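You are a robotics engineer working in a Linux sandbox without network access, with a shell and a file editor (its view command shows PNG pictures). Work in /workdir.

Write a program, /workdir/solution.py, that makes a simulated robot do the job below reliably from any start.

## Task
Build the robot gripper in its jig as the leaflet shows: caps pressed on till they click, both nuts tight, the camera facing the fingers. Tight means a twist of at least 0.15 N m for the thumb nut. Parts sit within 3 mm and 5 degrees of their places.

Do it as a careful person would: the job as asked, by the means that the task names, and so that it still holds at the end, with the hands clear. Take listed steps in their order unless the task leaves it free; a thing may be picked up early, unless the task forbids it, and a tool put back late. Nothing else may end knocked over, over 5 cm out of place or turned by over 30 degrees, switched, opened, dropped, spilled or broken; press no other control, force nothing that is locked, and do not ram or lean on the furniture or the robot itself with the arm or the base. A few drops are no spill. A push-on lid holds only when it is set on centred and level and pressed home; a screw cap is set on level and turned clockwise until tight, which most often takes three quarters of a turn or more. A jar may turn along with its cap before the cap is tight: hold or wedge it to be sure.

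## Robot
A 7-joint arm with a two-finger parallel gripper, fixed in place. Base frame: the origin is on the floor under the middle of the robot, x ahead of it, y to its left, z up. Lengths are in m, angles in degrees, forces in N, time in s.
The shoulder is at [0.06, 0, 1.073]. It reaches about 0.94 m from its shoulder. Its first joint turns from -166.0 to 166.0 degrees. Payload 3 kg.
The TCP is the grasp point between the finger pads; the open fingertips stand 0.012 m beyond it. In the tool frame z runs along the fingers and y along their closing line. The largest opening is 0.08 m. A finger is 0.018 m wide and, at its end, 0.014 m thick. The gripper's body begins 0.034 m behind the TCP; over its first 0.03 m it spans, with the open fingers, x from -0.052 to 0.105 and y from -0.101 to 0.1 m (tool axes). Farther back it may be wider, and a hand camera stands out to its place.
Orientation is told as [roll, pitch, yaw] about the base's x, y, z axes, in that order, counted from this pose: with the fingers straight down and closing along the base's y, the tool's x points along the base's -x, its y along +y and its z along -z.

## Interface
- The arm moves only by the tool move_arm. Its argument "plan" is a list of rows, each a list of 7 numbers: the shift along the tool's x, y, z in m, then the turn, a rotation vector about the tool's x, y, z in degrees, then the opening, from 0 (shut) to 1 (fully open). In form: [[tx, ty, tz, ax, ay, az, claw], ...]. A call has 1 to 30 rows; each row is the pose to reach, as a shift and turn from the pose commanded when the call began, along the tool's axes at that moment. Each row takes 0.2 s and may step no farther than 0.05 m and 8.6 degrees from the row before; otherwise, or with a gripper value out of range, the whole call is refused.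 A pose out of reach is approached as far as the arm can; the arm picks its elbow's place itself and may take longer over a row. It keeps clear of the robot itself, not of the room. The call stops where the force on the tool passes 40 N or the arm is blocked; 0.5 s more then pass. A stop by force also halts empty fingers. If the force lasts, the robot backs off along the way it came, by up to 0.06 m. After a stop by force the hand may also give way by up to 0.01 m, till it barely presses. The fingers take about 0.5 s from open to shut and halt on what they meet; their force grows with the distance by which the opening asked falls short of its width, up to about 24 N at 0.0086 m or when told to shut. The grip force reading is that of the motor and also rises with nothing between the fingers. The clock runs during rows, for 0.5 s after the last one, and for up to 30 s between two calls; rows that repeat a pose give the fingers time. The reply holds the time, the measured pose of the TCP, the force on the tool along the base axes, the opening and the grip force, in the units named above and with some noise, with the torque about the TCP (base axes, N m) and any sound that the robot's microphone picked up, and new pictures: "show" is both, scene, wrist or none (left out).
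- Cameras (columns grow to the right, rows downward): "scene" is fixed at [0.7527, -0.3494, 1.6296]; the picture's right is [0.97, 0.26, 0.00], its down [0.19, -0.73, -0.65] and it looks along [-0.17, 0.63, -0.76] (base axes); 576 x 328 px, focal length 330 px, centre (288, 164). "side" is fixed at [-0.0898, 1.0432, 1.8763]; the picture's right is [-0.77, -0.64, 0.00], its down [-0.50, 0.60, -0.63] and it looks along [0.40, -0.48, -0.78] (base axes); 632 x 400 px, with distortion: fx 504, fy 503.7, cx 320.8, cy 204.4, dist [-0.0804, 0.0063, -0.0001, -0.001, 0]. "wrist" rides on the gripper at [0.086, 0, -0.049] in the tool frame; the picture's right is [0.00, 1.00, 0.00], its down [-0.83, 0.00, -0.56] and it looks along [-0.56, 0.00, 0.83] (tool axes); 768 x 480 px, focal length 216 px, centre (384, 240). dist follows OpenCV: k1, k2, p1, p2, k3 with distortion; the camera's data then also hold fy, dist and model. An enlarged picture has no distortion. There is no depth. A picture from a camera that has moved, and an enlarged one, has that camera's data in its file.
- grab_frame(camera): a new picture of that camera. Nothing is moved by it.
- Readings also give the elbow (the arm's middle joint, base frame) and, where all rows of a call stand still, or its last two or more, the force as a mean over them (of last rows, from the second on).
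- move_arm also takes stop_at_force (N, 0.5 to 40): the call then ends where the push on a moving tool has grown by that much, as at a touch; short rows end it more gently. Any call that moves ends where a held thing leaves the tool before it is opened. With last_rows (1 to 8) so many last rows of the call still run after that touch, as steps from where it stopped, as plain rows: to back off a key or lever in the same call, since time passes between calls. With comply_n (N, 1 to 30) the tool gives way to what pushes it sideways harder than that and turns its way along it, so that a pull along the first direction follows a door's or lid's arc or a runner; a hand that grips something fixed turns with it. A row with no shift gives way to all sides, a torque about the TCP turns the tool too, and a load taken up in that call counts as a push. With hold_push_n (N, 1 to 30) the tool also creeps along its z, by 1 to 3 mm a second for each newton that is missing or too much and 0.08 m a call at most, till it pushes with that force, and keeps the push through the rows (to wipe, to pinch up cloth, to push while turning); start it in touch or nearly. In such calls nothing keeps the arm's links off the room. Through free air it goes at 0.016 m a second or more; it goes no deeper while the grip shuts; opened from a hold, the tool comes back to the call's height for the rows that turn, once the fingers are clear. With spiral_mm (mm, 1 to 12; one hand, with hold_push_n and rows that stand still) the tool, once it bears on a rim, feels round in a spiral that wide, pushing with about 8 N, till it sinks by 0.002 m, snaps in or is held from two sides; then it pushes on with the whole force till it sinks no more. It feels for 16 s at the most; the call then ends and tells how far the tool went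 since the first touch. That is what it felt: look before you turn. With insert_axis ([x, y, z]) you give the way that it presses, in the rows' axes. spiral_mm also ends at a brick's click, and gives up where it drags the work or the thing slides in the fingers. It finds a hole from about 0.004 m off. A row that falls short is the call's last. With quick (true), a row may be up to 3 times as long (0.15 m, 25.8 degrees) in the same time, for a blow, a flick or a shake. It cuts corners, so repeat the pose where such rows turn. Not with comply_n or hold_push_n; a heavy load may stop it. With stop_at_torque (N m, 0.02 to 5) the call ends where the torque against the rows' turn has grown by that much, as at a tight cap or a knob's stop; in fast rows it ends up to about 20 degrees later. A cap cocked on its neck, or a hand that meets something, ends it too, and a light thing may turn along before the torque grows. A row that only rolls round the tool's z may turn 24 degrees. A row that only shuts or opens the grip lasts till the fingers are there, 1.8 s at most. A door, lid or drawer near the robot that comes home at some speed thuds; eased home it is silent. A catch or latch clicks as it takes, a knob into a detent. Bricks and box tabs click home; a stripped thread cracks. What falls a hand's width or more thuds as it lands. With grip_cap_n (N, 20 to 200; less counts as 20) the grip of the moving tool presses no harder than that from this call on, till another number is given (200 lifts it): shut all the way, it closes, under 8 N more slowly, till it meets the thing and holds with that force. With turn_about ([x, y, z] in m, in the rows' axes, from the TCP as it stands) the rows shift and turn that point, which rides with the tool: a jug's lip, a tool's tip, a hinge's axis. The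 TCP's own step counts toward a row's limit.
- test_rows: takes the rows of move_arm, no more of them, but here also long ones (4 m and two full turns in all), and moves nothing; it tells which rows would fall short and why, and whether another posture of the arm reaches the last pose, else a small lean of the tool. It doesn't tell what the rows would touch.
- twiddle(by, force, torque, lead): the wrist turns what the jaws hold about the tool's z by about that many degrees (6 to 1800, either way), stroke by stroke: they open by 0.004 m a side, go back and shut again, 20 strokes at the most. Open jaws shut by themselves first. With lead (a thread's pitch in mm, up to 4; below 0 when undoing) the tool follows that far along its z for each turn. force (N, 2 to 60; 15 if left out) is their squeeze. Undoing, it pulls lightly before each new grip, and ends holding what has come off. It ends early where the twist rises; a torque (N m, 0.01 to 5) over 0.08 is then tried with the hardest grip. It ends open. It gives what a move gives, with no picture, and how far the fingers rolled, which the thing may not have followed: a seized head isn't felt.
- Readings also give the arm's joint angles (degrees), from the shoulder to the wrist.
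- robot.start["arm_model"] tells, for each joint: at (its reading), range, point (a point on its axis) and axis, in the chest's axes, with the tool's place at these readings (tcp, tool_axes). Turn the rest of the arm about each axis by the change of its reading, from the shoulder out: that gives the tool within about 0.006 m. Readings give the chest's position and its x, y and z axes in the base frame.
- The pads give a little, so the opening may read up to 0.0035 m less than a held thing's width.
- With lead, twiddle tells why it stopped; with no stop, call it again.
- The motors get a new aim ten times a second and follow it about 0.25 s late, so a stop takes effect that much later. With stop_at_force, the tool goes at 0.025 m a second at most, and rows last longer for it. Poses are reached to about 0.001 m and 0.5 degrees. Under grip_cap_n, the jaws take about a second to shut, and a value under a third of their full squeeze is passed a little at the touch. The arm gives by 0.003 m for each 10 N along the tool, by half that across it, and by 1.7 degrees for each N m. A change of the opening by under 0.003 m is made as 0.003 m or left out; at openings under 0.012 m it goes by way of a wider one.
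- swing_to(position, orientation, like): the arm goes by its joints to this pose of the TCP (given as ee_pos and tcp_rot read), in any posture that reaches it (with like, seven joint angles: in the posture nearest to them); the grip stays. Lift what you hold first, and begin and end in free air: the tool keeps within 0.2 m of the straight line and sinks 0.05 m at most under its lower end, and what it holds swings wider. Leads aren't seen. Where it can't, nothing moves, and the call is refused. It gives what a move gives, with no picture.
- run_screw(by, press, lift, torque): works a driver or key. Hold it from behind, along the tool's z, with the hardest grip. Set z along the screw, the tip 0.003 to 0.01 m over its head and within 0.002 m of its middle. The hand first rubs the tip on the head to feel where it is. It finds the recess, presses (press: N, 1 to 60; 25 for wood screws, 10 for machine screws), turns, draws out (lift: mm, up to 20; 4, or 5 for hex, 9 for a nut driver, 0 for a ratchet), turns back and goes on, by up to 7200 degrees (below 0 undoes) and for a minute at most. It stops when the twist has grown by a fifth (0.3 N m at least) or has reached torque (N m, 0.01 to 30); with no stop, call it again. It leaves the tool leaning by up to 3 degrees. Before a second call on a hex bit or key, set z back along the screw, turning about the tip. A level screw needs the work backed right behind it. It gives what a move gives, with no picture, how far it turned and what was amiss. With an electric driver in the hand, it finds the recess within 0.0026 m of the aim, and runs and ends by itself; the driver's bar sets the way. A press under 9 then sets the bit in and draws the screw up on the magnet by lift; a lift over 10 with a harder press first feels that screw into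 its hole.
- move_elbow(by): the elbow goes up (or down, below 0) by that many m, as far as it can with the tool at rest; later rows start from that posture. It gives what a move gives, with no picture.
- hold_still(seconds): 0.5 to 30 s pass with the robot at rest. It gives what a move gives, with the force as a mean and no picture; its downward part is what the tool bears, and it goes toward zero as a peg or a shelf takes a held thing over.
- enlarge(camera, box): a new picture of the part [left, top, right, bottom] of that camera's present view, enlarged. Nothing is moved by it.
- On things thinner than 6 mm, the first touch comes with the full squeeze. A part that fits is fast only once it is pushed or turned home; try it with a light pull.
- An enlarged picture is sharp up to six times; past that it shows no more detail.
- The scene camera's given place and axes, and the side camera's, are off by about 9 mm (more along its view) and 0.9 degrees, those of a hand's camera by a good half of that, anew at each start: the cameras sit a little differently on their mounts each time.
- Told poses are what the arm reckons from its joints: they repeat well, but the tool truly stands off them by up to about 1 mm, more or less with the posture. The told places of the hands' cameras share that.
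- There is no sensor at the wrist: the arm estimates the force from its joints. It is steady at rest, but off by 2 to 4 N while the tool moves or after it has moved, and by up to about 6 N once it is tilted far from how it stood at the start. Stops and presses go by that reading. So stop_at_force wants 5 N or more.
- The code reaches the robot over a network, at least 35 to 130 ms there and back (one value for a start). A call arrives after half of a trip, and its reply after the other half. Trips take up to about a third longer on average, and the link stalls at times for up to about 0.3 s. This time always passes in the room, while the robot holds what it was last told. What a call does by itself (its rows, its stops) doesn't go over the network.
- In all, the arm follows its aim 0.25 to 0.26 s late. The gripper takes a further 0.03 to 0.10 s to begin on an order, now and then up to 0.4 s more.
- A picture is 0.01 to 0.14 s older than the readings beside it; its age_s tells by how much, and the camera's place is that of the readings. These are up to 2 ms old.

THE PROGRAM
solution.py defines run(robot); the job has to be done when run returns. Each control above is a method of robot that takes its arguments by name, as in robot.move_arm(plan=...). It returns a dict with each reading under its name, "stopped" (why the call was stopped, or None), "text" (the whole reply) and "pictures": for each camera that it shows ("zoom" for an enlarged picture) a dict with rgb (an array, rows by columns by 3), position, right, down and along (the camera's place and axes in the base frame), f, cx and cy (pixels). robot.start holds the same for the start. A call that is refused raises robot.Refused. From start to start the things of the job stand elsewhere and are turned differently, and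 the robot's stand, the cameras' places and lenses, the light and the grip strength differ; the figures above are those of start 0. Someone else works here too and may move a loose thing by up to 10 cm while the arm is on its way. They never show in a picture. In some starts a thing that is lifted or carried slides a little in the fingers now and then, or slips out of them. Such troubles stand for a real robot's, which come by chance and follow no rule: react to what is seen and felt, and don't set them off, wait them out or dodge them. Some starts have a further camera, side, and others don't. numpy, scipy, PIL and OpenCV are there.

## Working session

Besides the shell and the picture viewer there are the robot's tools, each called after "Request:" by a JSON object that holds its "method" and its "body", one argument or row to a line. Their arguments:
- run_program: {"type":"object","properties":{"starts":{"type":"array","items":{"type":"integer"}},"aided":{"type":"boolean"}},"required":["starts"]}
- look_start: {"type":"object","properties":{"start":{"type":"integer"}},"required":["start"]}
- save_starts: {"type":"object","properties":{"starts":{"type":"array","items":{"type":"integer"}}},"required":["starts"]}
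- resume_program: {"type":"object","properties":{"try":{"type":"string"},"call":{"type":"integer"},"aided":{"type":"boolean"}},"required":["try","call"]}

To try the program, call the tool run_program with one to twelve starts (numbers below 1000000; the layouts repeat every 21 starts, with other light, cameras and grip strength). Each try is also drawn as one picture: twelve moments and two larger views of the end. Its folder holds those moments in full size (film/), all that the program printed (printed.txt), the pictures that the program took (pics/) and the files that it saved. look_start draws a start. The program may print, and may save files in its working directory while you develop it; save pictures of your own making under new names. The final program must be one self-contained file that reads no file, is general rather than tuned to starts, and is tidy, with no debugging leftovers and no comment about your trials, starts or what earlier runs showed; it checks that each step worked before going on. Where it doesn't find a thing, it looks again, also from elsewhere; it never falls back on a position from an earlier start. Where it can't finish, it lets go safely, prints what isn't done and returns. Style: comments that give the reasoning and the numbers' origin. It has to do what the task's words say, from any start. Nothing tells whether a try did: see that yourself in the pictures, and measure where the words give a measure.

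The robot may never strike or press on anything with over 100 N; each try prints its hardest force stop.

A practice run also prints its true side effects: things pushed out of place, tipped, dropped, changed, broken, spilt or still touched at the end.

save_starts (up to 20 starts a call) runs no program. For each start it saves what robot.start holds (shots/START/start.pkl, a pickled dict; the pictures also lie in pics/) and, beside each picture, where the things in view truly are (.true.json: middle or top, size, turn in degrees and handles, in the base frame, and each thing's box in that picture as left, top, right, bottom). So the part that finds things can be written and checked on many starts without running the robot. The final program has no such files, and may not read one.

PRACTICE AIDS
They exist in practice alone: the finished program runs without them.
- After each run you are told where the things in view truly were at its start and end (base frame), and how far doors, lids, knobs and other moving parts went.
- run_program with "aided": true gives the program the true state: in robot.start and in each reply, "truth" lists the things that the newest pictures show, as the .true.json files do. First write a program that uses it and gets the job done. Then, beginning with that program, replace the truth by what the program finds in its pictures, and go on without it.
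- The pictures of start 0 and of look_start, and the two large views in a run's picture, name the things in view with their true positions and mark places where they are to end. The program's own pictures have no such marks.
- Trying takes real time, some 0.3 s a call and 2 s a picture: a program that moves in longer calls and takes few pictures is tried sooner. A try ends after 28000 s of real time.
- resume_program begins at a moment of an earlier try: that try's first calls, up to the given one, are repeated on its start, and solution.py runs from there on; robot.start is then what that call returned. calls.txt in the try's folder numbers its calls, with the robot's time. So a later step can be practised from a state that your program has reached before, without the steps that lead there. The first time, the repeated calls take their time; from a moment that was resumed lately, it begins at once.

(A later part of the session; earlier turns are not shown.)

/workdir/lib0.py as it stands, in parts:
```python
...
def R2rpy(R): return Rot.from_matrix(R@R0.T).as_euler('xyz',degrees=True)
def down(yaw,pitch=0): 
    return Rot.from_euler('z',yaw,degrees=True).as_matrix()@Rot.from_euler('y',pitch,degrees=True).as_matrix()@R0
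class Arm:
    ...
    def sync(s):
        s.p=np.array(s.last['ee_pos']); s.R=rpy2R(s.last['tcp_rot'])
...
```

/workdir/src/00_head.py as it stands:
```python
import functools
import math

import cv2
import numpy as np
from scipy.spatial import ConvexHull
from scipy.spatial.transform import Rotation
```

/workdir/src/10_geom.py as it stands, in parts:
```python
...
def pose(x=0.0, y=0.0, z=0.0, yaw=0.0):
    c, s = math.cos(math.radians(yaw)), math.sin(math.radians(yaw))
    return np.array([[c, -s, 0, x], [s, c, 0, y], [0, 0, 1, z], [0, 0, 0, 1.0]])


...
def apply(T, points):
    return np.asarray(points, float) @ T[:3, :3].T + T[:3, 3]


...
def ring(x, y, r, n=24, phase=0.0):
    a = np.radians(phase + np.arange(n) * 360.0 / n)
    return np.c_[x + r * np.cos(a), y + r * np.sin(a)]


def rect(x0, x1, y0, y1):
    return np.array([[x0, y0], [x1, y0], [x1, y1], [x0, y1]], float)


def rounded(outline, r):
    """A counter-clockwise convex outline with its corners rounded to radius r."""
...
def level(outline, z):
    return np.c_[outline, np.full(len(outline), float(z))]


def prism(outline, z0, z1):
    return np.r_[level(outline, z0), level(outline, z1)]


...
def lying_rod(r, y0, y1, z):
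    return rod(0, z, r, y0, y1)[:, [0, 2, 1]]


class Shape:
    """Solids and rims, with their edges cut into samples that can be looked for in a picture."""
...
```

View /workdir/v/a.png

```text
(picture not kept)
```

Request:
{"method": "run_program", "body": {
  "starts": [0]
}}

```text
start 0: the program ran to its end; ended at 115 s after 74 calls; force stops 0; side effects: none; picture: runs/006_start0/film.png
truly, at the start (base frame, m): gripper frame middle [0.326, 0.527, 0.764], turned -72.0 degrees; servo middle [0.586, 0.575, 0.76], turned 7.0 degrees; pinion middle [0.504, 0.673, 0.744], turned -120.0 degrees; gear link middle [0.423, 0.38, 0.748], turned 31.0 degrees; guide link middle [0.457, 0.607, 0.748], turned -2.0 degrees; finger middle [0.394, 0.757, 0.743], turned -176.0 degrees; finger pad middle [0.734, 0.253, 0.745], turned 159.0 degrees; gear link middle [0.511, 0.177, 0.748], turned 47.0 degrees; guide link middle [0.496, 0.519, 0.748], turned 71.0 degrees; finger middle [0.7, 0.323, 0.743], turned -74.0 degrees; finger pad middle [0.774, 0.402, 0.745], turned 140.0 degrees; cover middle [0.668, 0.181, 0.745], turned -53.0 degrees; wrist camera middle [0.202, 0.664, 0.753], turned -116.0 degrees; pin cap middle [0.481, 0.23, 0.741], turned 2.0 degrees; pin cap middle [0.899, 0.234, 0.741], turned 32.0 degrees; pin cap middle [0.809, 0.344, 0.741], turned 49.0 degrees
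truly, at the end (base frame, m): gripper frame middle [0.326, 0.527, 0.764], turned -72.0 degrees; servo middle [0.586, 0.575, 0.76], turned 7.0 degrees; pinion middle [0.504, 0.673, 0.744], turned -120.0 degrees; gear link middle [0.423, 0.38, 0.748], turned 31.0 degrees; guide link middle [0.457, 0.607, 0.748], turned -2.0 degrees; finger middle [0.394, 0.757, 0.743], turned -176.0 degrees; finger pad middle [0.734, 0.253, 0.745], turned 159.0 degrees; gear link middle [0.511, 0.177, 0.748], turned 47.0 degrees; guide link middle [0.496, 0.519, 0.748], turned 71.0 degrees; finger middle [0.7, 0.323, 0.743], turned -74.0 degrees; finger pad middle [0.774, 0.402, 0.745], turned 140.0 degrees; cover middle [0.668, 0.181, 0.745], turned -53.0 degrees; wrist camera middle [0.202, 0.664, 0.753], turned -116.0 degrees; pin cap middle [0.481, 0.23, 0.741], turned 2.0 degrees; pin cap middle [0.899, 0.234, 0.741], turned 32.0 degrees; pin cap middle [0.809, 0.344, 0.741], turned 49.0 degrees
0.1 ]
stairs 0
0.25 [ 0.    0.42 -0.8 ] [-0.2  0.  -0.1]
0.5 [ 0.    0.42 -0.8 ] [-0.2  0.  -0.1]
0.75 [ 0.    0.42 -0.8 ] [-0.2  0.  -0.1]
1.0 [ 0.    0.42 -0.8 ] [-0.2  0.  -0.1]
1.25 [ 1.34 -0.21 -0.4 ] [-0.2  0.  -0.1]
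1.5 [ 1.27 -0.14 -0.4 ] [-0.2  0.  -0.1]
1.75 [ 1.27 -0.14 -0.4 ] [-0.2  0.  -0.1]
2.0 [ 1.27 -0.14 -0.4 ] [-0.2  0.  -0.1]
2.25 [ 1.27 -0.14 -0.4 ] [-0.2  0.  -0.1]
2.5 [ 1.27 -0.14 -0.4 ] [-0.2  0.  -0.1]
2.25 [ 1.27 -0.14 -0.4 ] [-0.2  0.  -0.1]
2.0 [ 1.27 -0.14 -0.4 ] [-0.2  0.  -0.1]
1.75 [ 1.27 -0.14 -0.4 ] [-0.2  0.  -0.1]
1.5 [ 1.27 -0.14 -0.4 ] [-0.2  0.  -0.1]
1.25 [ 1.27 -0.14 -0.4 ] [-0.2  0.  -0.1]
1.0 [ 1.27 -0.14 -0.4 ] [-0.2  0.  -0.1]
stairs 1
0.25 [ 0.    0.42 -0.8 ] [-0.2  0.  -0.1]
0.5 [ 0.07  0.35 -0.7 ] [-0.2  0.  -0.1]
0.75 [ 0.07  0.35 -0.7 ] [-0.2  0.  -0.1]
1.0 [ 0.07  0.35 -0.7 ] [-0.2  0.  -0.1]
1.25 [-0.28  1.41 -0.8 ] [-0.2  0.  -0.1]
1.5 [-0.21  1.34 -0.7 ] [-0.2  0.  -0.1]
1.75 [-0.21  1.34 -0.7 ] [-0.2  0.  -0.1]
2.0 [-0.21  1.34 -0.7 ] [-0.2  0.  -0.1]
2.25 [-0.21  1.34 -0.7 ] [-0.2  0.  -0.1]
2.5 [ 0.    1.98 -1.  ] [-0.2  0.  -0.1]
2.25 [ 0.14  1.98 -1.  ] [-0.2  0.  -0.1]
2.0 [ 0.07  2.05 -1.  ] [-0.2  0.  -0.1]
1.75 [ 0.07  2.05 -1.  ] [-0.2  0.  -0.1]
1.5 [ 0.07  2.05 -1.  ] [-0.2  0.  -0.1]
1.25 [-0.57  0.57 -0.6 ] [-0.2  0.  -0.1]
1.0 [-0.57  0.71 -0.5 ] [-0.2  0.  -0.1]
plain [-0.15 -0.03 -0.46 -0.24  0.04 -0.1 ] [0.32 0.3  0.34 0.05 0.05 0.  ]
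[[ 0.1  -0.42  0.14  0.29  0.12 -0.46 -0.42 -0.57]
 [ 0.04  0.17  0.25 -0.13  0.11  0.23 -0.74 -0.18]
 [-0.25 -0.68 -0.36 -0.02 -0.48 -0.15 -0.57 -1.18]]
hold [-0.62 -0.18 -0.87 -0.2   0.   -0.1 ] [0.28 0.29 0.2  0.   0.   0.  ]
[[-0.27 -0.91 -0.21 -0.98 -0.83 -0.49 -0.85 -0.43]
 [-0.43  0.3  -0.25 -0.36 -0.57  0.07 -0.3   0.15]
 [-0.88 -0.5  -0.91 -0.96 -1.1  -0.63 -1.15 -0.84]]
dither [-0.29 -0.06 -0.75 -0.2   0.   -0.1 ] [0.18 0.31 0.23 0.   0.   0.  ]
[[-0.47 -0.27 -0.5  -0.15 -0.49  0.01 -0.11 -0.32]
 [-0.58  0.29 -0.09 -0.15  0.18 -0.42  0.39 -0.07]
 [-0.82 -0.65 -0.6  -0.61 -0.54 -1.23 -0.99 -0.56]]
down [-0.44 -0.16 -0.65 -0.2   0.07 -0.1 ] [0.26 0.16 0.19 0.   0.04 0.  ]
[[-0.63 -0.75 -0.15 -0.69 -0.55  0.02 -0.3  -0.48]
 [-0.04 -0.08 -0.04 -0.32 -0.2  -0.16  0.02 -0.48]
 [-0.8  -0.57 -0.95 -0.71 -0.37 -0.77 -0.39 -0.64]]
slow [-0.56 -0.33 -0.45 -0.2   0.06 -0.1 ] [0.18 0.13 0.15 0.   0.05 0.  ]
[[-0.51 -0.52 -0.47 -0.52 -0.85 -0.28 -0.49 -0.86]
 [-0.5  -0.3  -0.21 -0.08 -0.33 -0.47 -0.43 -0.28]
 [-0.74 -0.39 -0.4  -0.29 -0.29 -0.4  -0.47 -0.6 ]]
```

```bash
cd /workdir
cat > src/20_shapes.py <<'E'
# ---------------------------------------------------------------- the kit
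# All sizes were measured from close pictures of the parts. The jig's axes: origin on the table between the two
# gear pivots, y toward the fingertips, x toward the orange side. A part's origin lies in its underside.

LINK = 55.0                                  # from a link's pivot to its pin
LINK_ANGLE = 50.0                            # the angle at which the jig's cradles hold the right-hand links
GEAR_PIVOT, GUIDE_PIVOT = (18.0, 0.0), (10.0, 34.0)
STUD = (42.5, -22.0)
JIG_PINS = ((-40.0, -50.0), (42.0, -50.0))
SLOT = (22.9, 82.7)                          # the middle of a finger's T-slot, from its first hole


def mirrored(points, side):
    return np.asarray(points, float) * (side, 1, 1)


def jig_shape():
    solids = [("grey", box(-83.9, 83.9, -101, 148.8, 0, 8.3)), ("grey", box(-15.9, 15.9, 22, 42, 8.3, 31.4))]
    for side, (x, y) in zip((-1, 1), JIG_PINS):
        solids += [("grey", box(x - 7.85, x + 7.85, -57.7, 3.7, 8.3, 31.4)),
                   ("steel", pin(x, y, 3, 31.4, 40.8, 2.2, 1.1)),
                   ("grey", mirrored(box(27.25, 38.75, 116.4, 133.7, 8.3, 63), side))]
        for pivot in (GEAR_PIVOT, GUIDE_PIVOT):
            cradle = [box(-5.8, 5.8, -12.2, 12.2, 8.3, 52.8)]
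            cradle += [np.r_[box(-5.2, 5.2, 7.75 * s, 12.2 * s, 52.8, 58.1),
                             level(rect(-5.2, 5.2, 8.6 * s, 11.3 * s), 59.3)] for s in (-1, 1)]
            T = pose(*pivot, 0, LINK_ANGLE) @ pose(53.05)
            solids += [("grey", mirrored(apply(T, points), side)) for points in cradle]
    return Shape(solids)


def plate_outline(back):
    return rounded([(-50.95, back), (50.95, back), (50.95, 2), (21, 44.9), (-21, 44.9), (-50.95, 2)], 5.35)


def frame_shape():
    solids = [("black", prism(plate_outline(-60), 0, 8)), ("black", box(-15.6, 15.6, -59.4, -50.75, 8, 29.6)),
              ("steel", lying_rod(12.1, -73.9, -59.4, 16.3)), ("steel", lying_rod(15.95, -81.6, -73.9, 16.3))]
    for side in (-1, 1):
        for x, y in (GEAR_PIVOT, GUIDE_PIVOT):
            solids += [("black", rod(side * x, y, 6.95, 8, 21.4)), ("steel", pin(side * x, y, 3, 21.4, 49, 2.2, 1.15))]
        x, y = STUD
        solids += [("steel", rod(side * x, y, 4.95, 8, 42)), ("steel", pin(side * x, y, 2.45, 42, 59, 1.4, 1))]
    holes = [level(ring(x, y, 3.4, 8, 22.5), 8) for x, y in JIG_PINS]
    return Shape(solids, holes + [level(rect(-12.4, 28.4, -40.4, -19.6), 8)])


def servo_shape():
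    case = np.r_[level(rect(-18.8, 18.8, -8.85, 8.85), 0), box(-19.8, 19.8, -9.85, 9.85, 1.5, 37.75)]
    shaft = np.r_[box(7, 13, -3, 3, 39.3, 48.5), level(rect(8, 12, -2, 2), 50.1)]
    return Shape([("black", case), ("black", box(-25.8, 25.8, -8.8, 8.8, 26.5, 29)),
                  ("black", rod(10, 0, 6.85, 37.75, 39.3)), ("yellow", shaft)])


def teeth(colour, angles, root, pitch, height):
    """Teeth of module 2 that reach 1.8 mm past the pitch circle."""
    flank = np.array([(root - 1, 1.8), (pitch, 1.2), (pitch + 1.8, 0.48)])
    return [(colour, apply(pose(yaw=a), prism(np.r_[flank, flank * (1, -1)], 0, height))) for a in angles]


def pinion_shape():
    solids = [("yellow", rod(0, 0, 9.5, 0, 9.9)), ("yellow", rod(0, 0, 8, 9.9, 18.7))]
    return Shape(solids + teeth("yellow", range(0, 360, 30), 9.5, 12, 8.6), [level(rect(-3.3, 3.3, -3.3, 3.3), 18.7)])


def link_shape(colour, tooth_angles=()):
    solids = [(colour, prism(np.r_[ring(0, 0, 6.95), ring(LINK, 0, 6.95)], 0, 9.75)),
              (colour, rod(0, 0, 7.03, 9.75, 20)), ("steel", pin(LINK, 0, 4, 9.75, 27, 2.1, 1.2))]
    if tooth_angles:
        solids += [(colour, rod(0, 0, 15.4, 0, 9.75))] + teeth(colour, tooth_angles, 15.4, 18, 9.5)
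    return Shape(solids, [level(ring(0, 0, 3.15), 20)])


def finger_shape(colour, side):
    """The blue finger (side 1) or its mirror image, the orange one (side -1)."""
    solids = [prism(np.r_[ring(0, 0, 8), ring(8, 34, 8)], 0, 10),
              prism(np.r_[ring(8, 34, 8), ring(21.3, 66.1, 8)], 0, 10),
              box(13.4, 29.15, 65.8, 99.5, 0, 2.8), box(13.4, 20, 65.8, 99.5, 2.8, 16.9)]
    for end, s in ((65.8, -1), (99.5, 1)):
        solids += [box(20, 26, end, SLOT[1] + 9.3 * s, 2.8, 16.9), box(26, 29.15, end, SLOT[1] + 5.4 * s, 2.8, 16.9)]
    holes = [level(ring(side * x, y, 4.6, 8, 22.5), 10) for x, y in ((0, 0), (8, 34))]
    return Shape([(colour, mirrored(points, side)) for points in solids], holes)


def pad_shape():
    """The origin is under the middle of the T-foot; the ribbed red face looks along -x."""
    foot = np.r_[box(-2.5, 2.5, -9, 9, 1.8, 18.2), box(-1.65, 1.65, -8.15, 8.15, 0, 20)]
    ribs = [("red", box(-13.7, -12.8, y - 1.1, y + 1.1, 1, 19)) for y in np.linspace(-12.3, 12.3, 6)]
    return Shape([("red", box(-12.8, -7, -15.7, 15.7, 0.3, 19.7)), ("black", box(-7, -2.5, -4.1, 4.1, 0, 20)),
                  ("black", foot)] + ribs)


def cap_shape():
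    return Shape([("black", np.r_[rod(0, 0, 7.97, 0, 10.8), level(ring(0, 0, 7.65), 11.55),
                                  level(ring(0, 0, 6.9), 11.9)])])


def cover_shape():
    holes = [level(ring(side * x, y, r, 8, 22.5), 5.9) for side in (-1, 1)
             for (x, y), r in ((GEAR_PIVOT, 3.9), (GUIDE_PIVOT, 3.9), (STUD, 3.3))]
    return Shape([("clear", prism(plate_outline(-42), 0, 5.9)), ("black", box(-12.8, 12.8, 8.2, 25.85, 5.9, 19.85))],
                 holes + [level(rect(-6.4, 6.4, 12.65, 21.4), 19.85)])


def camera_shape():
    """The lens looks along y."""
    case = [level(rounded(rect(-14.95 + inset, 14.95 - inset, -9 + inset, 9 - inset), 2.02 - inset), z)
            for inset, rise in ((2, 0), (1, 0.27), (0.27, 1), (0, 2)) for z in (11.85 + rise, 36.1 - rise)]
    peg = np.r_[level(rect(-5.2, 5.2, -3.1, 3.1), 0), box(-6, 6, -4, 4, 1.5, 11.85)]
    return Shape([("teal", np.concatenate(case)), ("black", lying_rod(7.9, 9, 14.8, 24.1)), ("black", peg)])


def nut_shape():
    wheel = np.r_[rod(0, 0, 10.8, 3.9, 12.7), rod(0, 0, 10.1, 3.2, 13.5)]
    return Shape([("yellow", wheel), ("yellow", rod(0, 0, 6.3, 0, 3.2))], [level(ring(0, 0, 2.7), 13.5)])


def holder_shape():
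    """A small stand that is screwed to the table and takes no part in the job."""
    return Shape([("grey", box(-34.9, 34.9, -19.85, 19.85, 0, 7.55)), ("grey", box(-13.95, 13.95, -10.9, 10.9, 7.55, 21.7))],
                 [level(rect(-6.6, 6.6, -4.6, 4.6), 21.7)])


@functools.lru_cache(maxsize=64)
def jaws_shape(width):
    """The robot's own fingers at this opening, in the tool's axes."""
    tip = [np.r_[level(rect(-8.75, 8.75, 0, 8.15), -5.45), level(rect(-5.75, 5.75, 0, 10.9), 12)],
           np.r_[level(rect(-9.85, 9.85, 8.15, 14.2), -5.45), level(rect(-5.8, 5.8, 10.9, 14.95), 12)],
           np.r_[level(rect(-9.85, 9.85, 8.15, 14.2), -5.45), level(rect(-10.15, 10.15, 19.2, 27.9), -26)]]
    return Shape([(colour, (points + (0, width / 2, 0)) * (1, side, 1))
                  for side in (-1, 1) for colour, points in zip(("black", "grey", "grey"), tip)])


E
sed -i 's/^import math$/import functools\nimport math/' src/00_head.py
cat lib0.py > solution.py; cat >> solution.py <<'E'
def run(robot):
    a=Arm(robot); out={}
    def go(p,R=None,**k):
        r=a.go(p,R,**k); a.sync(); return r
    go([0.5,0.3,1.0],down(0))
    X=[0.76,0.04]
    for yaw,pitch,roll,z0 in [(0,-12,0,.765),(0,-20,0,.775),(0,-30,0,.79),(180,-20,0,.765),(180,-30,0,.765),(180,-40,0,.77),(180,-50,0,.78),(180,-60,0,.79),(90,-20,0,.775),(90,-35,0,.795)]:
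        R=Rot.from_euler('y',pitch,degrees=True).as_matrix()@down(yaw)
        if abs(R2rpy(a.R)[2]-yaw)%360>100 and yaw==180 and pitch==-20: go(X+[0.9],down(90))
        go(X+[0.88],R,claw=0.25); go(X+[z0],R,hold=2)
        r=a.go(X+[0.735],stop_at_force=5,step=0.002); a.sync()
        print(yaw,pitch,round(r['ee_pos'][2]*1e3-735,1),r['tcp_rot'],r['wrist_force'],r['moment'])
        go(X+[0.88])
E
```

```text
(no output)
```

Request:
{"method": "run_program", "body": {
  "starts": [0]
}}

```text
start 0: the program crashed; ended at 80 s after 41 calls; force stops 0; side effects: none; picture: runs/007_start0/film.png
truly, at the start (base frame, m): gripper frame middle [0.326, 0.527, 0.764], turned -72.0 degrees; servo middle [0.586, 0.575, 0.76], turned 7.0 degrees; pinion middle [0.504, 0.673, 0.744], turned -120.0 degrees; gear link middle [0.423, 0.38, 0.748], turned 31.0 degrees; guide link middle [0.457, 0.607, 0.748], turned -2.0 degrees; finger middle [0.394, 0.757, 0.743], turned -176.0 degrees; finger pad middle [0.734, 0.253, 0.745], turned 159.0 degrees; gear link middle [0.511, 0.177, 0.748], turned 47.0 degrees; guide link middle [0.496, 0.519, 0.748], turned 71.0 degrees; finger middle [0.7, 0.323, 0.743], turned -74.0 degrees; finger pad middle [0.774, 0.402, 0.745], turned 140.0 degrees; cover middle [0.668, 0.181, 0.745], turned -53.0 degrees; wrist camera middle [0.202, 0.664, 0.753], turned -116.0 degrees; pin cap middle [0.481, 0.23, 0.741], turned 2.0 degrees; pin cap middle [0.899, 0.234, 0.741], turned 32.0 degrees; pin cap middle [0.809, 0.344, 0.741], turned 49.0 degrees
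truly, at the end (base frame, m): gripper frame middle [0.326, 0.527, 0.764], turned -72.0 degrees; servo middle [0.586, 0.575, 0.76], turned 7.0 degrees; pinion middle [0.504, 0.673, 0.744], turned -120.0 degrees; gear link middle [0.423, 0.38, 0.748], turned 31.0 degrees; guide link middle [0.457, 0.607, 0.748], turned -2.0 degrees; finger middle [0.394, 0.757, 0.743], turned -176.0 degrees; finger pad middle [0.734, 0.253, 0.745], turned 159.0 degrees; gear link middle [0.511, 0.177, 0.748], turned 47.0 degrees; guide link middle [0.496, 0.519, 0.748], turned 71.0 degrees; finger middle [0.7, 0.323, 0.743], turned -74.0 degrees; finger pad middle [0.774, 0.402, 0.745], turned 140.0 degrees; cover middle [0.668, 0.181, 0.745], turned -53.0 degrees; wrist camera middle [0.202, 0.664, 0.753], turned -116.0 degrees; pin cap middle [0.481, 0.23, 0.741], turned 2.0 degrees; pin cap middle [0.899, 0.234, 0.741], turned 32.0 degrees; pin cap middle [0.809, 0.344, 0.741], turned 49.0 degrees
g as the tool got
0 -12 13.3 [0.0, -12.1, -0.3] [-0.9, 0.0, 1.1] [0.07, -0.03, 0.11]
STOP stopped in row 15: the force on the tool changed by as much as was asked; the commanded pose now lies on the row's line, as far along as the tool got
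0 -20 14.0 [-0.2, -19.9, 0.2] [-2.0, -0.1, 1.0] [0.08, -0.13, -0.3]
STOP stopped in row 23: the force on the tool changed by as much as was asked; the commanded pose now lies on the row's line, as far along as the tool got
0 -30 14.6 [0.0, -30.1, 0.1] [-1.7, 1.3, 1.0] [0.03, -0.04, 0.07]
STOP stopped in row 11: the force on the tool changed by as much as was asked; the commanded pose now lies on the row's line, as far along as the tool got
180 -20 13.9 [-0.2, 19.8, 179.5] [-0.3, -0.5, 1.5] [0.08, 0.11, 0.13]
STOP stopped in row 11: the force on the tool changed by as much as was asked; the commanded pose now lies on the row's line, as far along as the tool got
180 -30 14.6 [0.0, 29.9, -179.9] [-2.8, 0.6, 2.6] [0.02, -0.01, 0.07]
STOP stopped in row 13: the force on the tool changed by as much as was asked; the commanded pose now lies on the row's line, as far along as the tool got
180 -40 14.7 [0.0, 40.1, 179.9] [-2.0, 1.3, 0.4] [0.0, -0.27, -0.09]
STOP stopped in row 19: the force on the tool changed by as much as was asked; the commanded pose now lies on the row's line, as far along as the tool got
180 -50 14.1 [0.1, 50.1, -179.5] [-1.3, 1.8, 1.1] [-0.07, 0.13, -0.25]
180 -60 54.4 [-0.6, 59.9, 179.3] [-2.4, 1.6, 0.1] [-0.08, -0.1, -0.22]
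STOP stopped in row 13: the force on the tool changed by as much as was asked; the commanded pose now lies on the row's line, as far along as the tool got
90 -20 19.5 [-20.2, 0.0, 90.3] [-1.6, 0.5, 1.9] [0.07, 0.12, -0.04]
Traceback (most recent call last):
  File "solution.py", line 51, in run
    r=a.go(X+[0.735],stop_at_force=5,step=0.002); a.sync()
  File "solution.py", line 20, in go
    s.last=s.r.move_arm(plan=[[float(x) for x in r] for r in rows],**kw)
           ~~~~~~~~~~~~^^^^^^^^^^^^^^^^^^^^^^^^^^^^^^^^^^^^^^^^^^^^^^^^^
Refused: the rows must be a list of 1 to 30 entries
```

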